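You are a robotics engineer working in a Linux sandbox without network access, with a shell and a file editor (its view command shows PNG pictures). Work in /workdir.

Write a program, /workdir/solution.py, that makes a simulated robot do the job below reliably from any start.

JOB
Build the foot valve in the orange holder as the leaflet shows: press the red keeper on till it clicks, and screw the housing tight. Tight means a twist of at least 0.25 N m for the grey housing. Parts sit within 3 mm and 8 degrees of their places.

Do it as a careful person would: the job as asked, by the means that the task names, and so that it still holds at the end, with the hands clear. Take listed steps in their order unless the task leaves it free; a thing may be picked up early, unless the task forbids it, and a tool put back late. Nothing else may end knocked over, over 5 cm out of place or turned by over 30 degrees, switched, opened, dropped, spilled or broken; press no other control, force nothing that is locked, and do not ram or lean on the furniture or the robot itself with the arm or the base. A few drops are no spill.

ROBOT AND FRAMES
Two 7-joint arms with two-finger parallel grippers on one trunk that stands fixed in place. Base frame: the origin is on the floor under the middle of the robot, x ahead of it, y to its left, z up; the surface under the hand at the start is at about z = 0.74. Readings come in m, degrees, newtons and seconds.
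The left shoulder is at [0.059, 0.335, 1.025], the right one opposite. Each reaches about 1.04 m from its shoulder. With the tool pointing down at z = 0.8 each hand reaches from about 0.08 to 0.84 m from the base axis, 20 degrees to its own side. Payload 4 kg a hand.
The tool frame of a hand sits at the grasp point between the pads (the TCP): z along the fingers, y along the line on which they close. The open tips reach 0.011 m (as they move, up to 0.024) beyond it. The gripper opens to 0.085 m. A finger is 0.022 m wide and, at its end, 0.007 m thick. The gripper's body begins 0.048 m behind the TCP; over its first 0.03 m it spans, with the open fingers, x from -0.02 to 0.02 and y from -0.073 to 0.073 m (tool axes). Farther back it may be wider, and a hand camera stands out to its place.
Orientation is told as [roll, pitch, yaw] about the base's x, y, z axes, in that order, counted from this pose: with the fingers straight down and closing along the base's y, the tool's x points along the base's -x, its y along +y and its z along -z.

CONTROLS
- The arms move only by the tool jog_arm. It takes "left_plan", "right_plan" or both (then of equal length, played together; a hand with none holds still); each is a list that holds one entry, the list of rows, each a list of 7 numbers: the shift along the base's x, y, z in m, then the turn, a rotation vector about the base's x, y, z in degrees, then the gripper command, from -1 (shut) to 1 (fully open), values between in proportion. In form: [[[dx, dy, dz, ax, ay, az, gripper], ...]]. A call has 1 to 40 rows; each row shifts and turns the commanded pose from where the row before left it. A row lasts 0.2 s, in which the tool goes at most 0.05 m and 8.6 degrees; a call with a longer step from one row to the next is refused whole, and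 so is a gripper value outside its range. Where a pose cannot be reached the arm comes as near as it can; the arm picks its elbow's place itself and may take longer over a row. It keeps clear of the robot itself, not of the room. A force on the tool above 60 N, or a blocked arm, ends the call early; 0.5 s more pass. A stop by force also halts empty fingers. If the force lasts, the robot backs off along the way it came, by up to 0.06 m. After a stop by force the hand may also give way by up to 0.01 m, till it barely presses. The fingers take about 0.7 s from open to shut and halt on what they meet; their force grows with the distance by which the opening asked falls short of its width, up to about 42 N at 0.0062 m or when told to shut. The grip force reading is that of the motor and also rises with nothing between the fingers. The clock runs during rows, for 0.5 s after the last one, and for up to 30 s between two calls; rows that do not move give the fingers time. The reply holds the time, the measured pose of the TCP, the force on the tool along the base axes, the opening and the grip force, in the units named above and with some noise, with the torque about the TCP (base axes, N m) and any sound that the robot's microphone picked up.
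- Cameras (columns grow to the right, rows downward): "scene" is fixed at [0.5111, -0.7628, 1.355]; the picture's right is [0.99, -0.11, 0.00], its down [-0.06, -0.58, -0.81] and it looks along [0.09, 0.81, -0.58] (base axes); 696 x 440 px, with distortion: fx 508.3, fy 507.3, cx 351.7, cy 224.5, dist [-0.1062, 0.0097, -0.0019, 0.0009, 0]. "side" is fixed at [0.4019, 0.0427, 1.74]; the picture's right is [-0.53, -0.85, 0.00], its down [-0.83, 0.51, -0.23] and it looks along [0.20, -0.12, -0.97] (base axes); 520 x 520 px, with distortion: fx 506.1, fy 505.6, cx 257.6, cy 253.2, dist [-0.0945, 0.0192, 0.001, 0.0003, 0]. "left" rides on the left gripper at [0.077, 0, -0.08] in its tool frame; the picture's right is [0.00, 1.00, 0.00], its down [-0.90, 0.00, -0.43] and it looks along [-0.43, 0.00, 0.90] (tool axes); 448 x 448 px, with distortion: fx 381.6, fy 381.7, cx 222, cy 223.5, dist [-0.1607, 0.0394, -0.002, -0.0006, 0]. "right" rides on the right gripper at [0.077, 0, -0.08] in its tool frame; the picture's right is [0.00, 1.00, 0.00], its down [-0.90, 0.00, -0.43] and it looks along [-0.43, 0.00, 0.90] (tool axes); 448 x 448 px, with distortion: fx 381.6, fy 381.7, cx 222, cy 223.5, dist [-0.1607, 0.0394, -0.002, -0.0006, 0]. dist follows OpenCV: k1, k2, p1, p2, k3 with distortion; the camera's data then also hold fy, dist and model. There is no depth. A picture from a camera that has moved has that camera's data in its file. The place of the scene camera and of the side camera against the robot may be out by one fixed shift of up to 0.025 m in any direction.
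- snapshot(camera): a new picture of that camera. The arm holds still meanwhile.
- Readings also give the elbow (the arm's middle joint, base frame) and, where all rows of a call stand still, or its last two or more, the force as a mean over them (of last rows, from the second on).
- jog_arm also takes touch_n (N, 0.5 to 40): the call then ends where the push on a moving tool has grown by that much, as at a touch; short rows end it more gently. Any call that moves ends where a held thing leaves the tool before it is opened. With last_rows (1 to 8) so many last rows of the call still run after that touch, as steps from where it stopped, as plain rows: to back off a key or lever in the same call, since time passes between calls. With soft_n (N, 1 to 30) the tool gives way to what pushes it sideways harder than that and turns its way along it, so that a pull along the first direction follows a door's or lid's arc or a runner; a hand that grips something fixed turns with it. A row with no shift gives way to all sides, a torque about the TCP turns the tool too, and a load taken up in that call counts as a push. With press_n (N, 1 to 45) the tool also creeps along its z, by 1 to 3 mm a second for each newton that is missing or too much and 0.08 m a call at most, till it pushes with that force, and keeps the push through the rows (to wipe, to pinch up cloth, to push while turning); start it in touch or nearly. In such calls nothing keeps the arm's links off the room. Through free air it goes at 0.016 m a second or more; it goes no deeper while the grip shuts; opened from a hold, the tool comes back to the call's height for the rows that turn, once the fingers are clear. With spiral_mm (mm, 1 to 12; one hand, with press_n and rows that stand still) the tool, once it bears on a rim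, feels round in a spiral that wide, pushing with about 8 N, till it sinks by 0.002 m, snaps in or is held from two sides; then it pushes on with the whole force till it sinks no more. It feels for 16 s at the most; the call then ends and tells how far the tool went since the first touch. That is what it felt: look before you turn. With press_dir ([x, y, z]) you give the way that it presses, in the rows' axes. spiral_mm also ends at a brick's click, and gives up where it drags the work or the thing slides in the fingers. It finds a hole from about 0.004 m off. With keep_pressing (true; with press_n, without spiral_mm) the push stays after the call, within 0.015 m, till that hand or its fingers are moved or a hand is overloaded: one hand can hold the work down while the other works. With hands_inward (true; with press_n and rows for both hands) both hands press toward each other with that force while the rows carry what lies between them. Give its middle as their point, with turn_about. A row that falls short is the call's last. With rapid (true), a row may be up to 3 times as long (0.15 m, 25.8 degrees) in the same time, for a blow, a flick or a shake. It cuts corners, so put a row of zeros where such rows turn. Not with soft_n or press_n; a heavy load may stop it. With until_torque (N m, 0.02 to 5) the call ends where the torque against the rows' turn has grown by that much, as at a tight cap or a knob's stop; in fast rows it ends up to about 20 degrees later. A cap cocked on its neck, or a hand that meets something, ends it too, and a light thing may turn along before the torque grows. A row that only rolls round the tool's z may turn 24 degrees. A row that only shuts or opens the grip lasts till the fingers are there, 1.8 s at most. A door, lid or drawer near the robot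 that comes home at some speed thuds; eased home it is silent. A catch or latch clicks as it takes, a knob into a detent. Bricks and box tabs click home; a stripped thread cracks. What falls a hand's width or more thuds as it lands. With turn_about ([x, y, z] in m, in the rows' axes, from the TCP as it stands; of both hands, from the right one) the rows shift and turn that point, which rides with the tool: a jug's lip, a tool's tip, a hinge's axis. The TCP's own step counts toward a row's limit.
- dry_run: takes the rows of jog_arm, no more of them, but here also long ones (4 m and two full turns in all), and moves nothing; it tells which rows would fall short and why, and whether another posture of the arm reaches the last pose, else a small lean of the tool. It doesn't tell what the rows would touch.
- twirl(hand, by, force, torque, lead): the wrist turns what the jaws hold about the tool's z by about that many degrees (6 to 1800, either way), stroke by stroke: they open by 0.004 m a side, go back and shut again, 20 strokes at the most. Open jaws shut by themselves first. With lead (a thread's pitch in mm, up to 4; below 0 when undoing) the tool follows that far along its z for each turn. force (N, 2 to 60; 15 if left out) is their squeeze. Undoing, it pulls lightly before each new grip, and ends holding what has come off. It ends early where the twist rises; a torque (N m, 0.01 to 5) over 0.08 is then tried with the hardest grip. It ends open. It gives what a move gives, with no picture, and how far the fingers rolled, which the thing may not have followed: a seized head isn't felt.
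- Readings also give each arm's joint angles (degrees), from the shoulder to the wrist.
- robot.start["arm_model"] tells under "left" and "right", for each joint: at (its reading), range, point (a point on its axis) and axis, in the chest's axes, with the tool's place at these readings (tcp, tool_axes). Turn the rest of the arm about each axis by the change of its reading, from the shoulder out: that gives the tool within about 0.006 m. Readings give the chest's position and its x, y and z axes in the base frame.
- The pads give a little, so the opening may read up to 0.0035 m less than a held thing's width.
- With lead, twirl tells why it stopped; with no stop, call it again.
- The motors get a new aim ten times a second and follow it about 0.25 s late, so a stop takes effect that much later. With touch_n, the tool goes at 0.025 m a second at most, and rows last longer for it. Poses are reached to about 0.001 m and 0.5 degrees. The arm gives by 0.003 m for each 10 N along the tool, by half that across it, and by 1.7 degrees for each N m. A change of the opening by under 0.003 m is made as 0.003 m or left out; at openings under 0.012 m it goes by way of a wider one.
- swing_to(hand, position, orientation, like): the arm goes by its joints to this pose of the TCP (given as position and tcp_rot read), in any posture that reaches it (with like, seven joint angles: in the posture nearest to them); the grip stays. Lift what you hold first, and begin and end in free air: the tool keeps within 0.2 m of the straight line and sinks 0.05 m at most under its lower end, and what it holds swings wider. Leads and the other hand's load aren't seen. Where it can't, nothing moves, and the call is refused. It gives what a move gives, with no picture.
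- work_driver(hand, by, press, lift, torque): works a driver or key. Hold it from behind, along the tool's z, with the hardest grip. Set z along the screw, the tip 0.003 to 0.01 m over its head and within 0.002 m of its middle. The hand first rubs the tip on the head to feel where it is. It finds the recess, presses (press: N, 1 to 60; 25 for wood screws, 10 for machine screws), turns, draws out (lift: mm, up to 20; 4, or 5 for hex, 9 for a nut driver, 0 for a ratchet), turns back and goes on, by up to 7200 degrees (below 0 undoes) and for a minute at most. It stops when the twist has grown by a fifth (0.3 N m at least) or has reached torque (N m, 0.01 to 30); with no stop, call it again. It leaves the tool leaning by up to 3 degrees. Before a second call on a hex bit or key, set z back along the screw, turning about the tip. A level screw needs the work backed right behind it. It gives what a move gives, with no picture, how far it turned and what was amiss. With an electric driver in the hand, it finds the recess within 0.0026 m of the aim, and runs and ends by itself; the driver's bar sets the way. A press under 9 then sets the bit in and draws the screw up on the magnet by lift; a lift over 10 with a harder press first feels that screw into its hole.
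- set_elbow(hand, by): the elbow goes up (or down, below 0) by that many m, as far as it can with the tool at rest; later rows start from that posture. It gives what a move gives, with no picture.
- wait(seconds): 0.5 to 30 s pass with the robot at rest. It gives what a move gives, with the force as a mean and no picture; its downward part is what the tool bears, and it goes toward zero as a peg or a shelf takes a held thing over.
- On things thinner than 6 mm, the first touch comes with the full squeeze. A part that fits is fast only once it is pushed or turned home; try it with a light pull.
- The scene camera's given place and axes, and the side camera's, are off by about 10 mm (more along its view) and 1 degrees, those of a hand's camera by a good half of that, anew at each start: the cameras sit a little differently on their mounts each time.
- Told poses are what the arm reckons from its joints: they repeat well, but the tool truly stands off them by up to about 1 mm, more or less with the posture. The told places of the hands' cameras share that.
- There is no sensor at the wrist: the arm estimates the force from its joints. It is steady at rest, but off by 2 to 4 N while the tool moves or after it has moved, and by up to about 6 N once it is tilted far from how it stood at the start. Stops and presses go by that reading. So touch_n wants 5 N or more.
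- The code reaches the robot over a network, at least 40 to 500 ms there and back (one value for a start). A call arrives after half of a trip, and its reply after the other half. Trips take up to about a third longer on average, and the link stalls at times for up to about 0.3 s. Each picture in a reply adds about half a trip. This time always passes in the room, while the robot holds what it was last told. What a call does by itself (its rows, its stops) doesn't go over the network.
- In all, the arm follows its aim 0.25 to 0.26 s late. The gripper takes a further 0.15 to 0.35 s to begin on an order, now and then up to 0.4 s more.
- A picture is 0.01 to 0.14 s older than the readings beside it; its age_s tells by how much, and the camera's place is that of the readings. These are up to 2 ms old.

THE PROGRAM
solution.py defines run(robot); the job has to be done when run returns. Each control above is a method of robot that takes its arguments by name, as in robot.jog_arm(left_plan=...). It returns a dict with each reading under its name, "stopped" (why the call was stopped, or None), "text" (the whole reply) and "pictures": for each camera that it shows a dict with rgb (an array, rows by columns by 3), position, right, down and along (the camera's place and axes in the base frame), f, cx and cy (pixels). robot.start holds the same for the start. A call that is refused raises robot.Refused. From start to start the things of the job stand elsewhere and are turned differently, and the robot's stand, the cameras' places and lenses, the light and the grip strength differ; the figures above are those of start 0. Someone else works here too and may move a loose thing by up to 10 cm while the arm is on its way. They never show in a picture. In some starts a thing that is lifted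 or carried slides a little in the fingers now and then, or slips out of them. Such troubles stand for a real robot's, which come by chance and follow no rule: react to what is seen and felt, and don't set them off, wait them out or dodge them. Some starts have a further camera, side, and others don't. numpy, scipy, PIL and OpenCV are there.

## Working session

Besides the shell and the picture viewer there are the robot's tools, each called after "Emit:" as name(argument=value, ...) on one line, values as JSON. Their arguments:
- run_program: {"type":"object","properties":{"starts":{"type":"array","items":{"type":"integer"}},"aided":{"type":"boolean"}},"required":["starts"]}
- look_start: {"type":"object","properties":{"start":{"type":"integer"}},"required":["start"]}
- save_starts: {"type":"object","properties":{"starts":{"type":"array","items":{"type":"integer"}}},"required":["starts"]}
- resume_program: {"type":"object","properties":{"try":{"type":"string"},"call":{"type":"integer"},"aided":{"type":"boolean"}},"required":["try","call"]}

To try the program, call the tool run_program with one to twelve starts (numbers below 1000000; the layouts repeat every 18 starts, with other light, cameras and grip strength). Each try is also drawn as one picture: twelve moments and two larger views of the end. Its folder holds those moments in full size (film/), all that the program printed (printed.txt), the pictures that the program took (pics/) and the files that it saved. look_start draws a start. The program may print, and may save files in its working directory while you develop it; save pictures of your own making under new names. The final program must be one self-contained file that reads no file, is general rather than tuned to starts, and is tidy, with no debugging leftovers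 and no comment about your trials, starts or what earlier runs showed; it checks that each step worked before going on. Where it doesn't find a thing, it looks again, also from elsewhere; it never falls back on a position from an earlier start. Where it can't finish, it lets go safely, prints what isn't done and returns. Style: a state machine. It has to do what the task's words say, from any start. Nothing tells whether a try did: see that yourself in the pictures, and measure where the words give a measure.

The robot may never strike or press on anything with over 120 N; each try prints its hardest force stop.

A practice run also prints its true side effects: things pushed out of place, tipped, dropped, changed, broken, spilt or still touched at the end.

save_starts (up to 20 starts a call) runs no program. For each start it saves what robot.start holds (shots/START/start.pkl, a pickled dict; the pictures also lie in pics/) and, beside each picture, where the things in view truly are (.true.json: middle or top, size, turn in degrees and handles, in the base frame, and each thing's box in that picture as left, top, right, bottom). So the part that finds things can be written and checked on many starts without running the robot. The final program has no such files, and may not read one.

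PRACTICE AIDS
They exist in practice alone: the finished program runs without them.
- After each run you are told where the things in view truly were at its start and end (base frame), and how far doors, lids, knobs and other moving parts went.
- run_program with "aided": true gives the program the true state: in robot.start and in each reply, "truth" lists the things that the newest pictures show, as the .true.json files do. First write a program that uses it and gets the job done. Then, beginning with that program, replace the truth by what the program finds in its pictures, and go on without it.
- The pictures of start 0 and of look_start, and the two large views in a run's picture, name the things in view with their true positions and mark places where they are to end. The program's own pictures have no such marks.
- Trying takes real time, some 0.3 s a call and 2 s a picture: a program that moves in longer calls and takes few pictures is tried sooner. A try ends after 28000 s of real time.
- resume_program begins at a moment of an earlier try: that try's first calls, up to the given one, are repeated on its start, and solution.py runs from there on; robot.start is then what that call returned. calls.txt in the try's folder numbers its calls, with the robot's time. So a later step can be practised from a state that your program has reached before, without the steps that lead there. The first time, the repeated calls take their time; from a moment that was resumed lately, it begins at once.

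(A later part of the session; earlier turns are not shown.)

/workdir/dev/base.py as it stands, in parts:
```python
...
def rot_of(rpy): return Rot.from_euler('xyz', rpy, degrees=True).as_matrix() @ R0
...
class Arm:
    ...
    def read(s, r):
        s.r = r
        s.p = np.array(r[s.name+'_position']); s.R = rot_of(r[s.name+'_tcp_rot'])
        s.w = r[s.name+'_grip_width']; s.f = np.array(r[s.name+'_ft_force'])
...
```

View /tmp/a.png

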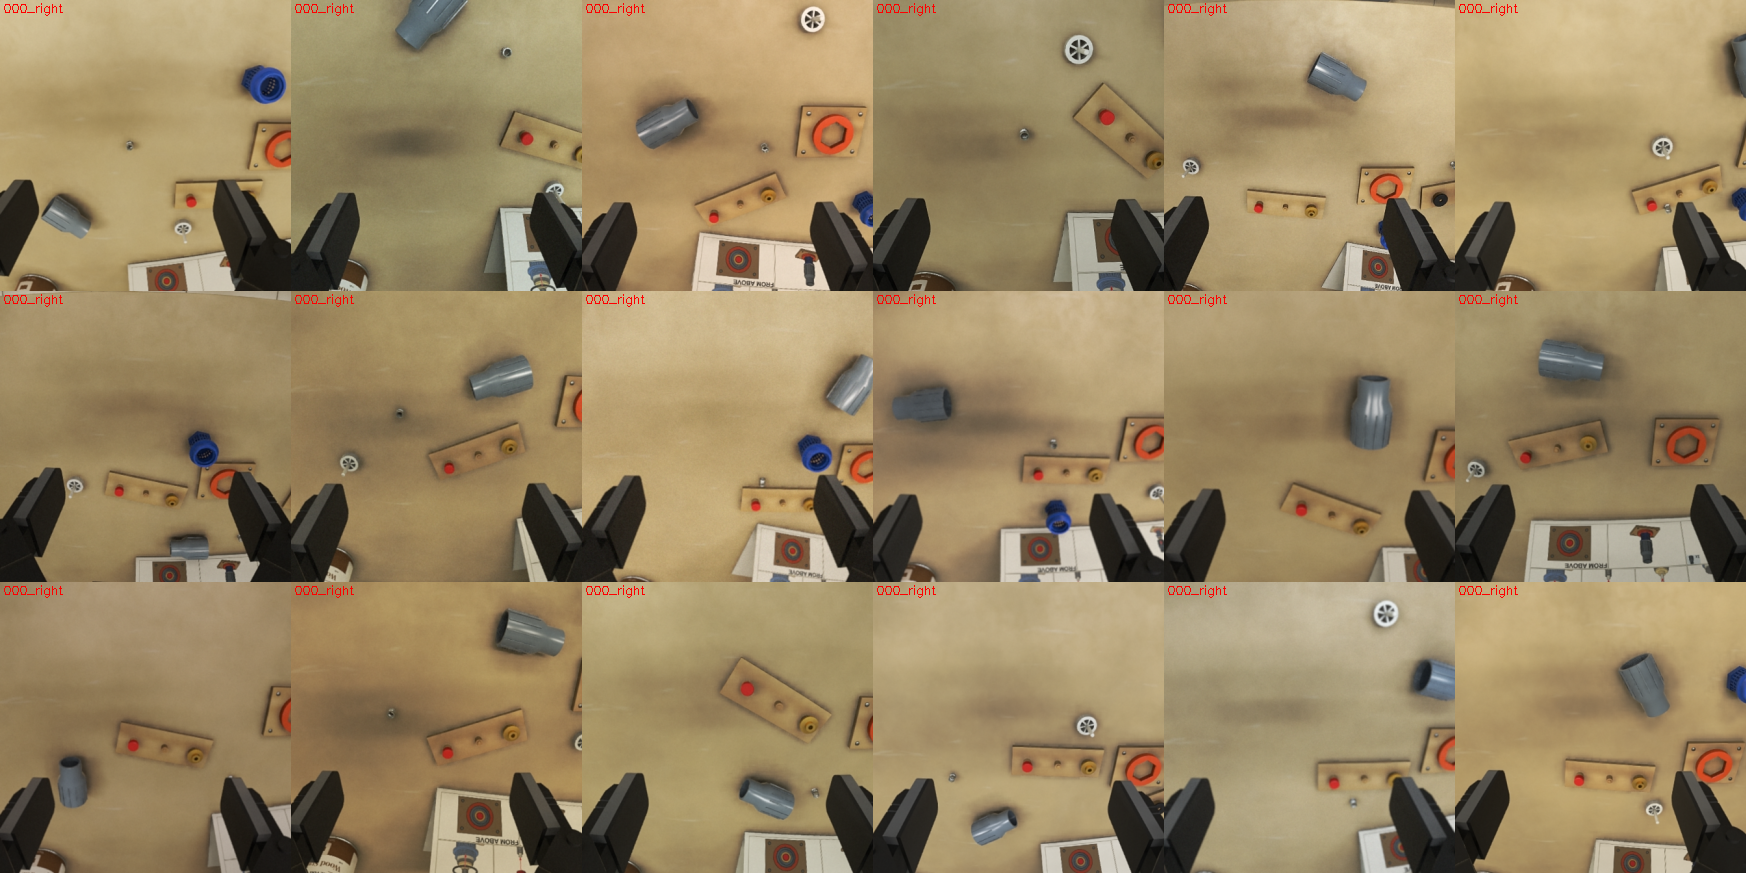

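```bash
cd /workdir; cat > dev/geo1.py <<'EOF'
import pickle,cv2,numpy as np,sys
from scipy.optimize import least_squares
from scipy.spatial.transform import Rotation as Rot
from scipy import ndimage as ni
sys.path.insert(0,'dev'); from base import *
log,model=pickle.load(open('runs/004_start3/cal.pkl','rb'))
def K(p): return np.array([[p['f'],0,p['cx']],[0,p['fy'],p['cy']],[0,0,1]])
MOUNT=np.array([[0,-0.9028,-0.4300],[1,0,0],[0,-0.4300,0.9028]])
def cam(h,p,r,x,mode):
    if mode=='tcp':
        R=rot_of(r[h+'_tcp_rot']); C=np.array(r[h+'_position'])+R@np.array([.077,0,-.08]); A=R@MOUNT
    else:
        A=np.c_[p['right'],p['down'],p['along']]; C=p['position']; R=A@MOUNT.T
    return C+R@x[:3]*1e-3, A@Rot.from_rotvec(x[3:6],degrees=True).as_matrix()
def proj(P,C,A,p):
    return cv2.projectPoints((P-C)@A,np.zeros(3),np.zeros(3),K(p),np.array(p['dist']))[0].reshape(-1,2)
def toplane(uv,C,A,p,z):
    n=cv2.undistortPoints(np.array(uv,float).reshape(-1,1,2),K(p),np.array(p['dist'])).reshape(-1,2)
    d=np.c_[n,np.ones(len(n))]@A.T
    return C+d*((z-C[2])/d[:,2])[:,None]
def contours(p):
    rgb=p['rgb'].astype(np.float32)
    s=(rgb[...,0]-rgb[...,1])/(rgb[...,0]+rgb[...,1]+10)
    m=(cv2.GaussianBlur(s,(0,0),0.7)>0.25).astype(np.uint8)
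    big=cv2.resize(cv2.GaussianBlur(s,(0,0),0.7),None,fx=4,fy=4,interpolation=cv2.INTER_CUBIC)>0.25
    cs,hi=cv2.findContours(big.astype(np.uint8),cv2.RETR_CCOMP,cv2.CHAIN_APPROX_NONE)
    k=max(range(len(cs)),key=lambda i:cv2.contourArea(cs[i]))
    inner=max([i for i in range(len(cs)) if hi[0][i][3]==k],key=lambda i:cv2.contourArea(cs[i]))
    return [(cs[i][::12,0]+0.5)/4-0.5 for i in (k,inner)]
for h in ('left','right'):
  V=[(p,r,contours(p)) for n,hh,p,r in log if n=='holder' and hh==h]
  for mode in ('tcp','cam'):
    def res(x):
        out=[]
        cx,cy,z0,z1,yaw,ro,ri=x[6:13]*np.array([1e-3,1e-3,1e-3,1e-3,np.pi/180,1e-3,1e-3])
        N=np.array([[np.cos(yaw+k*np.pi/3),np.sin(yaw+k*np.pi/3)] for k in range(6)])
        for p,r,(o,i) in V:
            C,A=cam(h,p,r,x,mode)
            d=[np.linalg.norm(toplane(o,C,A,p,z)[:,:2]-[cx,cy],axis=1) for z in np.linspace(z0,z1,5)]
            out.append(np.min(d,0)-ro)
            d=[((toplane(i,C,A,p,z)[:,:2]-[cx,cy])@N.T).max(1) for z in (z0,z1-0.001)]
            out.append(np.max(d,0)-ri)
        return np.concatenate(out)*1e3
    s=least_squares(res,np.r_[np.zeros(6),558,47,750,760,30,31,20],loss='soft_l1',f_scale=0.3)
    print(h,mode,s.x.round(2),'rms',np.sqrt(np.mean(s.fun**2)).round(3))
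    pickle.dump(s.x,open(f'/tmp/cal_{h}_{mode}.pkl','wb'))
EOF
python3 dev/geo1.py
```

```text
left tcp [ 1.2400e+00  2.7300e+00 -8.8000e-01 -6.9000e-01  9.0000e-02 -7.0000e-01
  5.6777e+02  5.0440e+01  7.4990e+02  7.5902e+02  2.9910e+01  3.3710e+01
  2.0510e+01] rms 0.278
left cam [ 8.4000e-01  2.5900e+00 -2.0800e+00 -5.8000e-01  1.2000e-01 -5.9000e-01
  5.6824e+02  4.9510e+01  7.5091e+02  7.6009e+02  2.9680e+01  3.3720e+01
  2.0520e+01] rms 0.293
right tcp [-1.3500e+00 -1.8500e+00  7.8300e+00 -3.4000e-01  1.0000e-01 -2.2000e-01
  5.6712e+02  4.9890e+01  7.4884e+02  7.5831e+02  2.9730e+01  3.3440e+01
  2.0470e+01] rms 0.826
right cam [-1.3900e+00 -2.3100e+00  8.1900e+00 -3.2000e-01  2.9000e-01 -4.7000e-01
  5.6690e+02  4.9390e+01  7.4997e+02  7.5935e+02  3.0020e+01  3.3390e+01
  2.0420e+01] rms 0.811
```

```bash
cd /workdir; cat > dev/p0_head.py <<'EOF'
"""Build the foot valve in the orange holder, in the order of the leaflet."""
import itertools
import math

import cv2
import numpy as np
from scipy.spatial.transform import Rotation

MM = 0.001
TABLE = 0.74
X, Y, UP = np.eye(3)
POINTING_DOWN = np.diag([-1.0, 1.0, -1.0])


# ---------------------------------------------------------------- geometry

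def unit(v):
    return v / np.maximum(np.linalg.norm(v, axis=-1, keepdims=True), 1e-12)


def turn(axis, degrees=1.0):
    """The rotation matrix for the rotation vector axis * degrees."""
    return Rotation.from_rotvec(np.asarray(axis, float) * degrees, degrees=True).as_matrix()


def rotvec(matrix):
    return Rotation.from_matrix(matrix).as_rotvec(degrees=True)


def angle(a, b):
    return math.degrees(math.acos(np.clip(unit(a) @ unit(b), -1, 1)))


def heading(v):
    return math.degrees(math.atan2(v[1], v[0]))


def wrap(degrees, period=360):
    return (degrees + period / 2) % period - period / 2


def align(a, b):
    """The smallest rotation that takes the direction a to the direction b."""
    axis = np.cross(a, b)
    return turn(unit(axis) if np.linalg.norm(axis) > 1e-9 else X, angle(a, b))


class Pose:
    """A place p and axes R. Poses compose with @ and map points when called."""

    def __init__(self, p, R=np.eye(3)):
        self.p, self.R = np.array(p, float), R

    def __call__(self, points):
        return points @ self.R.T + self.p

    def __matmul__(self, other):
        return Pose(self(other.p), self.R @ other.R)

    @property
    def axis(self):
        return self.R[:, 2]

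    def inverse(self):
        return Pose(-self.R.T @ self.p, self.R.T)

    def moved(self, shift, spin=(0, 0, 0)):
        return Pose(self.p + shift, turn(spin) @ self.R)


def tool_pose(position, yaw=0.0, lean=0.0):
    """A tool that closes level and leans its fingers away from its camera's side."""
    return Pose(position, turn(UP, yaw) @ turn(Y, -lean) @ POINTING_DOWN)


def fingertip(opening):
    """How far the tips reach beyond the TCP: the fingers swing on links as they close."""
    return math.sqrt(0.0575 ** 2 - (opening / 2 - 0.0055) ** 2) - 0.033


EOF
cat > dev/p1_shapes.py <<'EOF'
# ---------------------------------------------------------------- the parts' shapes

class Shape:
    """A turned solid. Its section is a loop of (radius, height[, is hexagonal]) in mm."""

    def __init__(self, section):
        corners = np.array([(*corner, 0)[:3] for corner in section], float) * [MM, MM, 1]
        self.section = corners
        self.radius, self.height = corners[:, 0].max(), corners[:, 1].max()
        loop = np.vstack([
            np.linspace(a, b, math.ceil(np.hypot(*(b - a)[:2]) / (2.5 * MM)), endpoint=False)
            for a, b in zip(corners, np.roll(corners, -1, 0))])
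        around = np.linspace(0, 2 * np.pi, 72 if self.radius > 10 * MM else 36, endpoint=False)
        radii = loop[:, :1] * (1 + loop[:, 2:] * self._hex_bulge(around))
        mesh = np.dstack([radii * np.cos(around), radii * np.sin(around), loop[:, 1:2] + 0 * radii])
        ahead, beside = np.roll(mesh, -1, 0), np.roll(mesh, -1, 1)
        across = np.roll(ahead, -1, 1)
        normals = np.cross(beside - ahead, across - mesh)
        area = np.linalg.norm(normals, axis=2) / 2
        normals = unit(normals)
        chosen = np.searchsorted(np.cumsum(area), np.linspace(0.001, 0.999, 500) * area.sum())
        self.skin = ((mesh + ahead + beside + across) / 4).reshape(-1, 3)[chosen]
        self.skin_normals = normals.reshape(-1, 3)[chosen]
        ends = np.vstack([beside, ahead]).reshape(-1, 3)
        starts = np.vstack([mesh, mesh]).reshape(-1, 3)
        sides = np.stack([np.vstack([normals, normals]).reshape(-1, 3),
                          np.vstack([np.roll(normals, 1, 0), np.roll(normals, 1, 1)]).reshape(-1, 3)])
        length = np.linalg.norm(ends - starts, axis=1)
        real = (length > 1e-5) & (np.linalg.norm(sides, axis=2).min(0) > 0.5)
        self.middles, self.tangents = ((starts + ends) / 2)[real], unit(ends - starts)[real]
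        self.lengths, self.sides = length[real], sides[:, real]
        self.outward = unit(self.sides.sum(0))
        self.creased = (self.sides[0] * self.sides[1]).sum(1) < 0.6
        self.convex = self.contains(self.middles - 0.2 * MM * (self.sides[0] - 0.3 * self.sides[1])) == 0

    @staticmethod
    def _hex_bulge(around):
        return 1 / np.cos(around % (np.pi / 3) - np.pi / 6) - 1

    def contains(self, points):
        radius, z = np.hypot(points[..., 0], points[..., 1]), points[..., 2]
        bulge = self._hex_bulge(np.arctan2(points[..., 1], points[..., 0]))
        inside = np.zeros(z.shape, bool)
        for (r0, z0, hex0), (r1, z1, hex1) in zip(self.section, np.roll(self.section, -1, 0)):
            if z0 != z1:
                wall = (r0 + (r1 - r0) * (z - z0) / (z1 - z0)) * (1 + hex0 * hex1 * bulge)
                inside ^= ((z0 > z) != (z1 > z)) & (radius < wall)
        return inside

    def blocks(self, points, directions):
        """Whether the rays from the points pass through the solid."""
        steps = np.linspace(0.8, 1.0, 30) * np.linspace(0.01, 1, 30) ** 1.3
        steps = steps * math.hypot(2 * self.radius, self.height)
        return self.contains(points[:, None] + directions[:, None] * steps[:, None]).any(1)

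    def edges(self, eye):
        """The edges seen from the eye, and which of them border on the background."""
        sight = unit(eye - self.middles)
        facing = (self.sides * sight).sum(2) > 0
        grazing = facing[0] != facing[1]
        index = np.flatnonzero(grazing | (self.creased & facing[0]))
        lifted = self.middles[index] + 0.3 * MM * self.outward[index]
        seen = ~self.blocks(lifted, sight[index])
        index, lifted = index[seen], lifted[seen]
        return index, grazing[index] & ~self.blocks(lifted, -sight[index])


def ring_section(radius, wall):
    around = np.radians(np.arange(-90, 270, 30))
    return [(radius + wall * math.cos(a), wall + wall * math.sin(a)) for a in around]


HOLDER = Shape([(20.5, 0, 1), (33.5, 0), (33.5, 9.4), (32.9, 10), (21.3, 10, 1), (20.5, 9.2, 1)])
STRAINER = Shape([(0, 0), (20, 0, 1), (20, 10, 1), (18.5, 10), (18.5, 42), (24.5, 42), (24.5, 46),
                  (20.3, 46), (20.3, 58), (17, 58), (17, 52), (14, 52), (14, 10), (0, 10)])
SEAT = Shape([(0, 0), (16.5, 0), (16.5, 12), (0 + 3, 12), (3, 47), (2, 48), (0, 48)])
DISC = Shape([(3.4, 0), (15.5, 0), (15.5, 5), (3.4, 5)])
FLANGE = Shape([(3.4, 0), (13.5, 0), (13.5, 3), (6.5, 3), (6.5, 10), (3.4, 10)])
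SPRING = Shape([(4.6, 0), (6, 0), (6, 15), (4.6, 15)])
KEEPER = Shape([(3, 0), (8.5, 0), (8.5, 9.4), (7.9, 10), (0, 10), (0, 7), (3, 7)])
O_RING = Shape(ring_section(22.2, 1.8))
HOUSING = Shape([(21, 0), (24.7, 0), (24.7, 50), (17.5, 62), (17.5, 85), (14, 85), (14, 60), (21, 48)])


EOF
sed -i '/self.convex/d' dev/p1_shapes.py
cat > dev/p2_vision.py <<'EOF'
# ---------------------------------------------------------------- pictures

CAMERA_MOUNT = Pose([0.077, 0, -0.08], np.array([[0, -0.9028, -0.43], [1, 0, 0], [0, -0.43, 0.9028]]))


def ramp(x, low, high):
    return np.clip((x - low) / (high - low), 0, 1)


def sample(image, uv):
    """Bilinear reading of an image at an array (n, m, 2) of pixel places."""
    uv = uv.astype(np.float32)
    return cv2.remap(image, uv[..., 0], uv[..., 1], cv2.INTER_LINEAR, borderMode=cv2.BORDER_REPLICATE)


class View:
    """A hand camera's picture, with its colours told relative to the table's."""

    def __init__(self, picture, tool, opening, mount=CAMERA_MOUNT):
        self.tool, self.opening, self.mount = tool, opening, mount
        self.focal = np.array([picture['f'], picture.get('fy', picture['f'])])
        self.centre = np.array([picture['cx'], picture['cy']])
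        self.dist = np.array(picture.get('dist', np.zeros(5)), float)
        self.rgb = np.asarray(picture['rgb'])[..., :3]
        self.size = np.array(self.rgb.shape[1::-1])
        rgb = cv2.GaussianBlur(self.rgb.astype(np.float32), (0, 0), 0.7)
        red, green, blue = np.moveaxis(rgb, 2, 0)
        wood = (red > 1.15 * blue) & (red < 1.4 * green) & (green > 45) & (green > 1.08 * blue)
        table = np.median(rgb[wood] if wood.any() else rgb.reshape(-1, 3), axis=0) + 1
        relative = rgb / table
        red, green, blue = np.moveaxis(np.log(relative + 0.06), 2, 0)
        self.light, self.cool, self.ruddy = relative.mean(2), blue - (red + green) / 2, red - green
        self.tones = np.dstack([np.log(self.light + 0.25), self.cool, self.ruddy]).astype(np.float32)

    @property
    def camera(self):
        return self.tool @ self.mount

    def project(self, points, camera=None):
        local = (camera or self.camera).inverse()(points)
        flat = np.clip(local[..., :2] / np.maximum(local[..., 2:], 1e-3), -1.3, 1.3)
        k1, k2, p1, p2, k3 = self.dist
        x, y, r2 = flat[..., 0], flat[..., 1], (flat ** 2).sum(-1)
        radial = 1 + r2 * (k1 + r2 * (k2 + r2 * k3))
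        bent = np.stack([x * radial + 2 * p1 * x * y + p2 * (r2 + 2 * x * x),
                         y * radial + p1 * (r2 + 2 * y * y) + 2 * p2 * x * y], -1)
        return bent * self.focal + self.centre

    def at_height(self, uv, z):
        """Where the rays through the pixels meet the level z."""
        flat = (np.reshape(uv, (-1, 1, 2)) - self.centre) / self.focal
        flat = cv2.undistortPoints(flat, np.eye(3), self.dist).reshape(-1, 2)
        rays = np.c_[flat, np.ones(len(flat))] @ self.camera.R.T
        return self.camera.p + rays * ((z - self.camera.p[2]) / np.minimum(rays[:, 2], -0.05))[:, None]

    def shows(self, points, margin=3):
        """Which points lie in the picture, and not behind the fingers."""
        uv = self.project(points)
        seen = ((uv > margin) & (uv < self.size - margin)).all(-1)
        eye, half, tip = self.mount.p, self.opening / 2, fingertip(self.opening)
        rays = self.tool.inverse()(points) - eye
        rays = np.where(np.abs(rays) < 1e-9, 1e-9, rays)
        boxes = [([-0.0118, half - 0.0008, tip - 0.04], [0.0118, half + 0.008, tip + 0.0008]),
                 ([-0.0100, half + 0.0050, tip - 0.04], [0.0100, half + 0.016, tip - 0.002]),
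                 ([-0.0200, half - 0.0020, -0.05], [0.0200, half + 0.05, tip - 0.032])]
        for box, side in itertools.product(boxes, (1, -1)):
            cuts = (np.array(box)[:, None] * [1, side, 1] - eye) / rays
            enter, leave = cuts.min(0).max(-1), cuts.max(0).min(-1)
            seen &= ~((enter < leave) & (enter < 1))
        return seen


EOF
cat > dev/lib.py <<'EOF'
import pickle,sys,glob,json,os
_src=''.join(open('/workdir/dev/'+f).read() for f in sorted(os.listdir('/workdir/dev')) if f[0]=='p' and f[1].isdigit() and f.endswith('.py'))
exec(compile(_src,'solution_src','exec'))
def rot_of(rpy): return Rotation.from_euler('xyz',rpy,degrees=True).as_matrix()@POINTING_DOWN
def overlay(view,items,half=80,sc=4,centre=None,flip=False):
    c=view.project(items[0][1](np.array([0,0,items[0][0].height/2]))) if centre is None else np.array(centre)
    M=np.array([[sc,0,-(c[0]-half)*sc],[0,sc,-(c[1]-half)*sc]],float); n=int(2*half*sc)
    im=cv2.warpAffine(np.ascontiguousarray(view.rgb[...,::-1]),M,(n,n),flags=cv2.INTER_CUBIC)
    for shape,pose in items:
        idx,border=shape.edges(pose.inverse()(view.camera.p)); P=pose(shape.middles[idx])
        ok=view.shows(P); uv=view.project(P)@M[:,:2].T+M[:,2]
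        for q,b,o in zip(uv,border,ok):
            if o: cv2.circle(im,(int(round(q[0])),int(round(q[1]))),1,(0,255,0) if b else (255,0,255),-1)
    return im[::-1,::-1].copy() if flip else im
def grid(ims,cols,size=None):
    if size: ims=[cv2.resize(i,(size,size),interpolation=cv2.INTER_AREA) for i in ims]
    H=max(i.shape[0] for i in ims); W=max(i.shape[1] for i in ims); rows=(len(ims)+cols-1)//cols
    M=np.zeros((rows*H,cols*W,3),np.uint8)
    for k,i in enumerate(ims): M[k//cols*H:k//cols*H+i.shape[0],k%cols*W:k%cols*W+i.shape[1]]=i
    return M
EOF
cat > dev/geo2.py <<'EOF'
exec(open('dev/lib.py').read())
log=pickle.load(open('runs/003_start3/look.pkl','rb'))
mounts={}
for h in('left','right'):
    x=pickle.load(open(f'/tmp/cal_{h}_cam.pkl','rb'))
    mounts[h]=Pose(CAMERA_MOUNT.p+x[:3]*1e-3,CAMERA_MOUNT.R@turn(x[3:6]))
G={'strainer':(STRAINER,Pose([.586,.196,.74],turn(UP,-28))),'disc':(DISC,Pose([.694,.212,.759])),'oring':(O_RING,Pose([.698,.287,.759])),'holder':(HOLDER,Pose([.5675,.0495,.75],turn(UP,0))),
'flange':(FLANGE,Pose([.65,-.085,.759])),'keeper':(KEEPER,Pose([.584,-.173,.759])),'spring':(SPRING,Pose([.615,-.278,.74])),'seat':(SEAT,Pose([.503,-.214,.74])),
'housing':(HOUSING,Pose([.442+.0425*np.cos(np.radians(7)),-.075+.0425*np.sin(np.radians(7)),.765],turn(UP,-173)@turn(Y,90)))}
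ims=[]
for k,(name,p,P,R) in enumerate(log):
    tool=Pose(p['position'],np.c_[p['right'],p['down'],p['along']])@CAMERA_MOUNT.inverse()
    v=View(p,tool,0.085,mounts['left' if k<7 else 'right'])
    ims.append(overlay(v,[G[name]],half={'housing':130,'strainer':105,'holder':105}.get(name,75),sc=3))
cv2.imwrite('/tmp/a.png',grid(ims,5,360))
EOF
python3 dev/geo2.py
```

```text
(no output)
```

View /tmp/a.png

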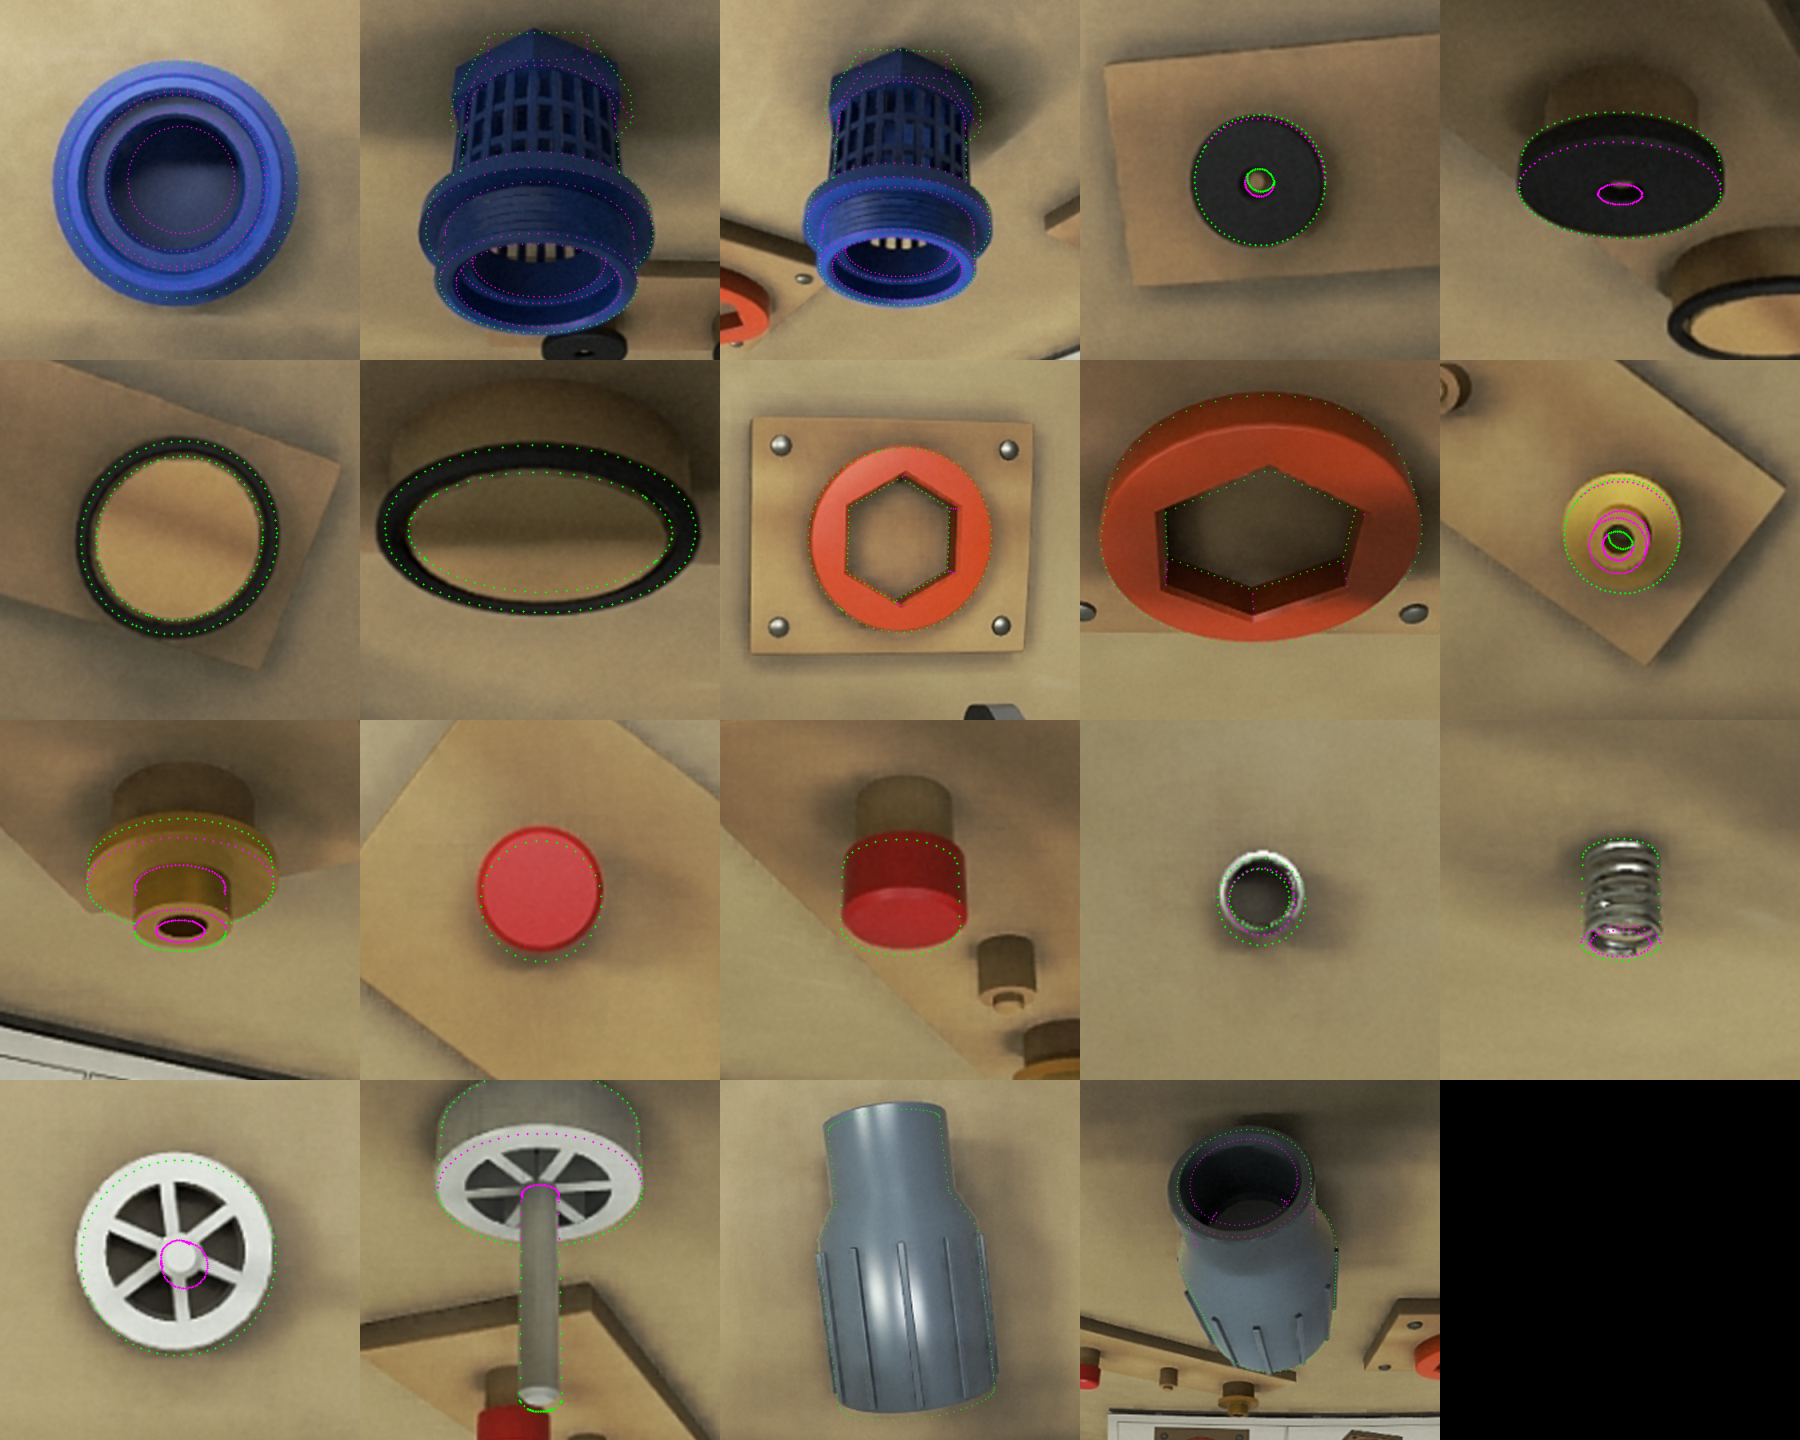

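```bash
cd /workdir; cat > dev/p3_fit.py <<'EOF'
# ---------------------------------------------------------------- fitting shapes to pictures

COLOURS = {
    'orange': lambda v: ramp(v.ruddy, 0.3, 0.6),
    'red': lambda v: ramp(v.ruddy, 0.4, 0.8),
    'blue': lambda v: ramp(v.cool, 0.45, 0.85),
    'grey': lambda v: ramp(v.cool, 0.15, 0.4) * ramp(-v.cool, -1.0, -0.8),
    'white': lambda v: ramp(v.cool, 0.08, 0.28) * ramp(-v.cool, -0.8, -0.6) * ramp(v.light, 0.3, 0.55),
    'steel': lambda v: ramp(v.cool, 0.06, 0.26) * ramp(-v.cool, -0.8, -0.6),
    'black': lambda v: ramp(-v.light, -0.55, -0.35) * ramp(v.cool, 0.0, 0.2) * ramp(-v.cool, -0.8, -0.6),
    'brass': lambda v: ramp(-v.cool, 0.15, 0.4) * ramp(-v.ruddy, -0.5, -0.3),
}


class Trace:
    """The edges that a view should show of a shape, and how well the picture bears them out."""

    def __init__(self, view, shape, colour, pose, cover=()):
        self.view, self.shape, self.colour, self.pose, self.cover = view, shape, colour, pose, cover
        index, border = shape.edges(pose.inverse()(view.camera.p))
        seen = self.visible(pose(shape.middles[index]))
        self.seen = seen.mean() if len(seen) else 0.0
        index, self.border = index[seen], border[seen]
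        self.points = shape.middles[index]
        self.uv = view.project(pose(self.points))
        along = view.project(pose(self.points + 0.1 * MM * shape.tangents[index])) - self.uv
        outward = view.project(pose(self.points + 0.1 * MM * shape.outward[index])) - self.uv
        self.normals = unit(along)[:, ::-1] * [1, -1]
        self.normals *= np.where((self.normals * outward).sum(1, keepdims=True) < 0, -1, 1)
        self.weights = np.linalg.norm(along, axis=1) * shape.lengths[index] / (0.1 * MM)

    def visible(self, points):
        seen = self.view.shows(points)
        for shape, pose in self.cover:
            local = pose.inverse()
            seen &= ~shape.blocks(local(points), unit(local(self.view.camera.p) - local(points)))
        return seen

    def evidence(self, shifts, blur):
        """For each edge piece and each of its shifts: how like that edge the picture is there."""
        du, dv = (sample(slope, self.uv[:, None] + shifts) for slope in self.view.slopes(self.colour, blur))
        nu, nv = self.normals.T[:, :, None, None]
        across, along = du * nu + dv * nv, dv * nu - du * nv
        contrast = np.linalg.norm(across[..., :3], axis=2) - 0.5 * np.linalg.norm(along[..., :3], axis=2)
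        contrast = np.maximum(contrast, 0)
        step = np.maximum(-across[..., 3] - 0.5 * np.abs(along[..., 3]), 0)
        return 0.6 * contrast / (contrast + 0.04) + 0.6 * self.border[:, None] * step / (step + 0.1)

    def skin(self):
        """Where the shape's visible surface lies in the picture, and each spot's share of it."""
        points = self.pose(self.shape.skin)
        sight = unit(self.view.camera.p - points)
        share = ((self.shape.skin_normals @ self.pose.R.T) * sight).sum(1)
        seen = np.flatnonzero(share > 0.2)
        lifted = self.shape.skin[seen] + 0.3 * MM * self.shape.skin_normals[seen]
        seen = seen[~self.shape.blocks(lifted, sight[seen] @ self.pose.R) & self.visible(points[seen])]
        return self.view.project(points[seen]), share[seen]

    def scores(self, shifts, blur):
        """For each shift of the whole shape: its edges found, and its colour in it but not round it."""
        uv, share = self.skin()
        if self.border.sum() < 5 or len(uv) < 3:
            return np.zeros(len(shifts))
        mask = self.view.mask(self.colour)
        edges = np.average(self.evidence(shifts, blur), axis=0, weights=self.weights)
        fill = np.average(sample(mask, uv[:, None] + shifts), axis=0, weights=share)
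        around = (self.uv + (2.5 + blur) * self.normals)[self.border]
        spill = np.average(sample(mask, around[:, None] + shifts), axis=0, weights=self.weights[self.border])
        return edges + 0.5 * (fill - spill)

    def score(self):
        return self.scores(np.zeros((1, 2)), 1.0)[0]

    def search(self, reach, normal):
        """The best score within reach (m), and the pose slid there in the plane with that normal."""
        view, middle = self.view, self.pose(UP * self.shape.height / 2)
        pixels = reach * view.focal[0] / np.linalg.norm(middle - view.camera.p)
        line = np.linspace(-pixels, pixels, 2 * min(10, math.ceil(pixels / 1.5)) + 1)
        shifts = np.array([shift for shift in itertools.product(line, line) if np.hypot(*shift) <= pixels])
        scores = self.scores(shifts, 1.0 if line[1] - line[0] < 2 else 2.0)
        ray = view.ray(view.project(middle) + shifts[scores.argmax()])[0]
        found = view.camera.p + ray * ((middle - view.camera.p) @ normal) / (ray @ normal)
        return scores.max(), self.pose.moved(found - middle)

    def match(self, window):
        """Seek each edge piece along its normal: where it is found, and with what weight."""
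        offsets = np.linspace(-window, window, 41)
        evidence = self.evidence(offsets[:, None] * self.normals[:, None], 1.0)
        best = (evidence * (1 - 0.3 * (offsets / window) ** 2)).argmax(1)
        rows = np.arange(len(best))
        for _ in range(8):
            nearby = np.clip(best[:, None] + [0, -1, 1], 0, len(offsets) - 1)
            best = nearby[rows, evidence[rows[:, None], nearby].argmax(1)]
        peaked = (best > 0) & (best < len(offsets) - 1)
        return self.uv + offsets[best, None] * self.normals, peaked * evidence[rows, best] ** 2 * self.weights


def adjust(spreads, scene, windows=(4, 2.5, 1.5)):
    """Find the unknowns for which the scene's shapes lie best on the pictures' edges.

    scene(unknowns) lists (view, mount, shape, colour, pose, cover); each unknown is expected
    within its spread of zero.
    """
    spreads = np.array(spreads, float)
    x = np.zeros(len(spreads))
    for window in windows:
        traces = [Trace(view.remounted(mount), *rest) for view, mount, *rest in scene(x * spreads)]
        used = [k for k, trace in enumerate(traces) if len(trace.uv)]
        if not used:
            break
        found, weights = zip(*(traces[k].match(window) for k in used))
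        weights = np.concatenate(weights) * 0.3

        def misses(at):
            items = scene(at * spreads)
            return np.concatenate([
                ((items[k][0].remounted(items[k][1]).project(items[k][4](traces[k].points)) - uv)
                 * traces[k].normals).sum(1) for k, uv in zip(used, found)])

        miss = misses(x)
        slopes = np.stack([(misses(x + 1e-3 * e) - miss) / 1e-3 for e in np.eye(len(x))], 1)
        step = np.zeros(len(x))
        for _ in range(6):
            trust = weights / (1 + ((miss + slopes @ step) / (0.4 * window)) ** 2)
            step = -np.linalg.solve(slopes.T @ (trust[:, None] * slopes) + np.eye(len(x)),
                                    slopes.T @ (trust * miss) + x)
        x += step
    return x * spreads


EOF
python3 - <<'EOF'
s=open('/workdir/dev/p2_vision.py').read()
s=s.replace('''    def project(self, points, camera=None):
        local = (camera or self.camera).inverse()(points)''','''    def remounted(self, mount):
        other = copy.copy(self)
        other.mount = mount
        return other

    def mask(self, colour):
        if colour not in self.cache:
            self.cache[colour] = COLOURS[colour](self).astype(np.float32)
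        return self.cache[colour]

    def slopes(self, colour, blur):
        """The change per pixel of the three tones and of the colour's mask, rightward and downward."""
        if (colour, blur) not in self.cache:
            image = cv2.GaussianBlur(np.dstack([self.tones, self.mask(colour)]), (0, 0), blur - 0.4)
            self.cache[colour, blur] = [blur * slope for slope in np.gradient(image, axis=(1, 0))]
        return self.cache[colour, blur]

    def project(self, points):
        local = self.camera.inverse()(points)''')
s=s.replace('''    def at_height(self, uv, z):
        """Where the rays through the pixels meet the level z."""
        flat = (np.reshape(uv, (-1, 1, 2)) - self.centre) / self.focal
        flat = cv2.undistortPoints(flat, np.eye(3), self.dist).reshape(-1, 2)
        rays = np.c_[flat, np.ones(len(flat))] @ self.camera.R.T
''','''    def ray(self, uv):
        flat = (np.reshape(uv, (-1, 1, 2)) - self.centre) / self.focal
        flat = cv2.undistortPoints(flat, np.eye(3), self.dist).reshape(-1, 2)
        return np.c_[flat, np.ones(len(flat))] @ self.camera.R.T

    def at_height(self, uv, z):
        """Where the rays through the pixels meet the level z."""
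        rays = self.ray(uv)
''')
s=s.replace("self.ruddy]).astype(np.float32)\n","self.ruddy]).astype(np.float32)\n        self.cache = {}\n")
open('/workdir/dev/p2_vision.py','w').write(s)
s=open('/workdir/dev/p0_head.py').read().replace("import itertools","import copy\nimport itertools"); open('/workdir/dev/p0_head.py','w').write(s)
EOF
cat > dev/geo3.py <<'EOF'
exec(open('dev/lib.py').read())
import time
np.set_printoptions(precision=2,suppress=True,linewidth=160)
log,model=pickle.load(open('runs/004_start3/cal.pkl','rb'))
H0=Pose([.5675,.0495,.75])
for h in('left','right'):
  for mode in('cam','tcp'):
    V=[]
    for n,hh,p,r in log:
        if n=='holder' and hh==h:
            tool=Pose(p['position'],np.c_[p['right'],p['down'],p['along']])@CAMERA_MOUNT.inverse() if mode=='cam' else Pose(r[h+'_position'],rot_of(r[h+'_tcp_rot']))
            V.append(View(p,tool,0.085))
    x0=pickle.load(open(f'/tmp/cal_{h}_cam.pkl','rb'))
    M0=Pose(CAMERA_MOUNT.p+x0[:3]*1e-3,CAMERA_MOUNT.R@turn(x0[3:6]))
    def scene(x): return [(v,M0.moved(x[:3]*MM,x[3:6]),HOLDER,'orange',H0.moved(x[6:9]*MM,UP*x[9]),()) for v in V]
    t=time.time(); x=adjust([6,6,6,1,1,1,5,5,5,5],scene,(5,3,2,1.5))
    M=scene(x)[0][1]; H=scene(x)[0][4]
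    print(h,mode,(M.p-CAMERA_MOUNT.p)*1e3,rotvec(M.R@CAMERA_MOUNT.R.T),H.p*1e3,x[9].round(2),round(time.time()-t,2))
    for v in V:
        y=adjust([5,5,5,5],lambda y:[(v,M,HOLDER,'orange',H.moved(y[:3]*MM,UP*y[3]),())]); print('    ',y,round(Trace(v.remounted(M),HOLDER,'orange',H).score(),2))
    if mode=='cam': pickle.dump((M.p,M.R),open(f'/tmp/mount_{h}.pkl','wb'))
EOF
python3 dev/geo3.py
```

```text
left cam [ 0.39  2.55 -1.41] [ 0.19 -0.52 -0.68] [568.22  49.54 750.52] 0.09 0.24
     [ 0.36  0.02 -0.48 -0.11] 1.43
     [ 0.01 -0.12  0.14 -0.03] 1.39
     [ 0.08  0.14 -0.14  1.06] 1.36
     [-0.25  0.16 -0.2  -0.06] 1.41
     [ 0.16  0.07  0.04 -0.42] 1.42
     [ 0.21  0.04  0.59 -0.1 ] 1.39
     [ 0.17 -0.43  0.51 -0.28] 1.42
     [ 0.68 -0.59 -0.63 -0.26] 1.38
left tcp [ 0.77  2.7  -0.35] [ 0.22 -0.61 -0.66] [567.77  50.44 749.52] 0.06 0.18
     [ 0.11 -0.03 -0.23 -0.13] 1.43
     [ 0.2  -0.05 -0.23  0.22] 1.39
     [ 0.09  0.15 -0.21  0.99] 1.36
     [-0.1  -0.02 -0.    0.07] 1.42
     [ 0.13 -0.01  0.2  -0.36] 1.42
     [0.09 0.   0.5  0.18] 1.39
     [ 0.17 -0.44  0.67 -0.12] 1.42
     [ 1.06 -0.52 -0.8  -0.27] 1.38
right cam [-1.47 -2.38  7.42] [-0.03 -0.2  -0.66] [566.92  49.42 749.81] 0.31 0.14
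     [-0.2  -0.11  0.18 -0.02] 1.44
     [ 0.08  0.06 -0.24  0.08] 1.41
     [ 0.47  0.14 -0.27  0.1 ] 1.38
     [-0.09  0.23  0.51  0.02] 1.39
     [-0.07  0.29  0.25 -0.16] 1.28
     [0.09 0.01 0.31 0.07] 1.4
     [ 0.17 -0.29  0.23  0.12] 1.32
     [ 0.87  0.16 -0.82 -0.06] 1.4
right tcp [-1.63 -1.95  7.67] [-0.09 -0.21 -0.1 ] [567.13  49.9  748.5 ] -0.23 0.14
     [-0.06 -0.05  0.14 -0.09] 1.45
     [0.   0.17 0.18 0.03] 1.4
     [ 0.64 -0.3  -0.11  0.06] 1.33
     [-0.13  0.   -0.24  0.01] 1.39
     [ 0.1   0.09  0.15 -0.22] 1.28
     [ 0.17 -0.06  0.49  0.08] 1.39
     [-0.05 -0.26  0.01  0.07] 1.32
     [ 0.57  0.27 -0.91  0.16] 1.38
```

```bash
cd /workdir; cat > dev/geofit.py <<'EOF'
# dev only: fit section parameters (+ extra unknowns) to several views
def geofit(make,p0,sp,views,colour,place,spreads,iters=(3,2,1.5,1.5)):
    """make(p)->section ; place(x,k)->(view,pose)"""
    p=np.array(p0,float); sp=np.array(sp,float); x=np.zeros(len(spreads)); spreads=np.array(spreads,float); p0=p.copy()
    for w in iters:
        sh=Shape(make(p)); rows=[];miss=[];wt=[]
        dsh=[]
        for j in range(len(p)):
            e=1e-4
            for sg in (1,-1):
                q=p.copy(); q[j]+=sg*e; s2=Shape(make(q))
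                if len(s2.middles)==len(sh.middles): break
            dsh.append((s2.middles-sh.middles)/(sg*e) if len(s2.middles)==len(sh.middles) else sh.middles*0)
        for k in range(views):
            v,pose=place(x,k); t=Trace(v,sh,colour,pose)
            if not len(t.uv): continue
            idx=np.array([np.argmin(((sh.middles-q)**2).sum(1)) for q in t.points])
            uv,ww=t.match(w); f=lambda v,pose,pts:((v.project(pose(pts))-uv)*t.normals).sum(1)
            m=f(v,pose,t.points); J=[(f(v,pose,t.points+1e-3*d[idx])-m)/1e-3 for d in dsh]
            for e in np.eye(len(x)): J.append((f(*place(x+1e-3*e,k),t.points)-m)/1e-3)
            rows.append(np.array(J).T); miss.append(m); wt.append(ww)
        J=np.vstack(rows); m=np.concatenate(miss); wt=np.concatenate(wt)*0.3; S=np.r_[sp,spreads]; cur=np.r_[p-p0,x]; st=np.zeros(len(S))
        for _ in range(8):
            tr=wt/(1+((m+J@st)/(0.4*w))**2)
            st=-np.linalg.solve(J.T@(tr[:,None]*J)+np.diag(1/S**2),J.T@(tr*m)+cur/S**2)
        p+=st[:len(p)]; x+=st[len(p):]
    return p,x,np.sqrt((tr*(m+J@st)**2).sum()/tr.sum())
EOF
cat > dev/geo4.py <<'EOF'
exec(open('dev/lib.py').read()); exec(open('dev/geofit.py').read())
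np.set_printoptions(precision=2,suppress=True,linewidth=160)
log,model=pickle.load(open('runs/004_start3/cal.pkl','rb'))
H0=Pose([.5675,.0495,.75])
make=lambda p:[(p[0],0,1),(p[1],0),(p[1],p[2]-.6),(p[1]-.6,p[2]),(p[0]+p[3],p[2],1),(p[0],p[2]-p[3],1)]
for h in('left','right'):
  for mode in('cam','tcp'):
   for ff in (1e-5,0.02):
    V=[]
    for n,hh,p,r in log:
        if n=='holder' and hh==h:
            tool=Pose(p['position'],np.c_[p['right'],p['down'],p['along']])@CAMERA_MOUNT.inverse() if mode=='cam' else Pose(r[h+'_position'],rot_of(r[h+'_tcp_rot']))
            V.append(View(p,tool,0.085))
    M0=Pose(*pickle.load(open(f'/tmp/mount_{h}.pkl','rb')))
    def place(x,k):
        v=V[k].remounted(M0.moved(x[:3]*MM,x[3:6])); v.focal=V[k].focal*(1+x[10]); return v,H0.moved(x[6:9]*MM,UP*x[9])
    p,x,rms=geofit(make,[20.5,33.5,10,.8],[1,1,1,.3],len(V),'orange',place,[6,6,6,1,1,1,5,5,5,5,ff],(4,3,2,1.5,1.5))
    print(h,mode,p,x[:10],round(x[10],4),round(rms,3))
EOF
python3 dev/geo4.py
```

```text
left cam [20.65 33.58  9.51  0.76] [ 0.19  0.03  0.01 -0.01 -0.03  0.02  0.71  0.03  0.7  -0.01] -0.0 0.367
left cam [20.86 33.92  9.62  0.79] [ 0.12  0.06  0.25 -0.01 -0.05  0.03  0.81  0.07  0.59 -0.05] -0.0109 0.365
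left tcp [20.63 33.56  9.49  0.77] [ 0.51  0.17  1.17  0.04 -0.13  0.    0.25  0.95 -0.29 -0.05] -0.0 0.347
left tcp [20.81 33.85  9.58  0.78] [ 0.46  0.21  1.33  0.04 -0.14  0.01  0.33  0.98 -0.36 -0.03] -0.0092 0.346
right cam [20.67 33.49  9.63  0.84] [ 0.21 -0.07  0.35 -0.06 -0.07  0.08 -0.6  -0.12 -0.14  0.24] -0.0 0.395
right cam [20.95 33.95  9.77  0.88] [ 0.16 -0.06  0.67 -0.05 -0.09  0.09 -0.48 -0.08 -0.29  0.27] -0.0147 0.393
right tcp [20.76 33.65  9.6   0.73] [ 0.42  0.42 -0.28  0.08 -0.1   0.25 -0.37  0.42 -1.28  0.1 ] -0.0 0.427
right tcp [21.08 34.16  9.75  0.76] [ 0.36  0.38  0.06  0.1  -0.12  0.22 -0.23  0.47 -1.45  0.18] -0.0163 0.423
```

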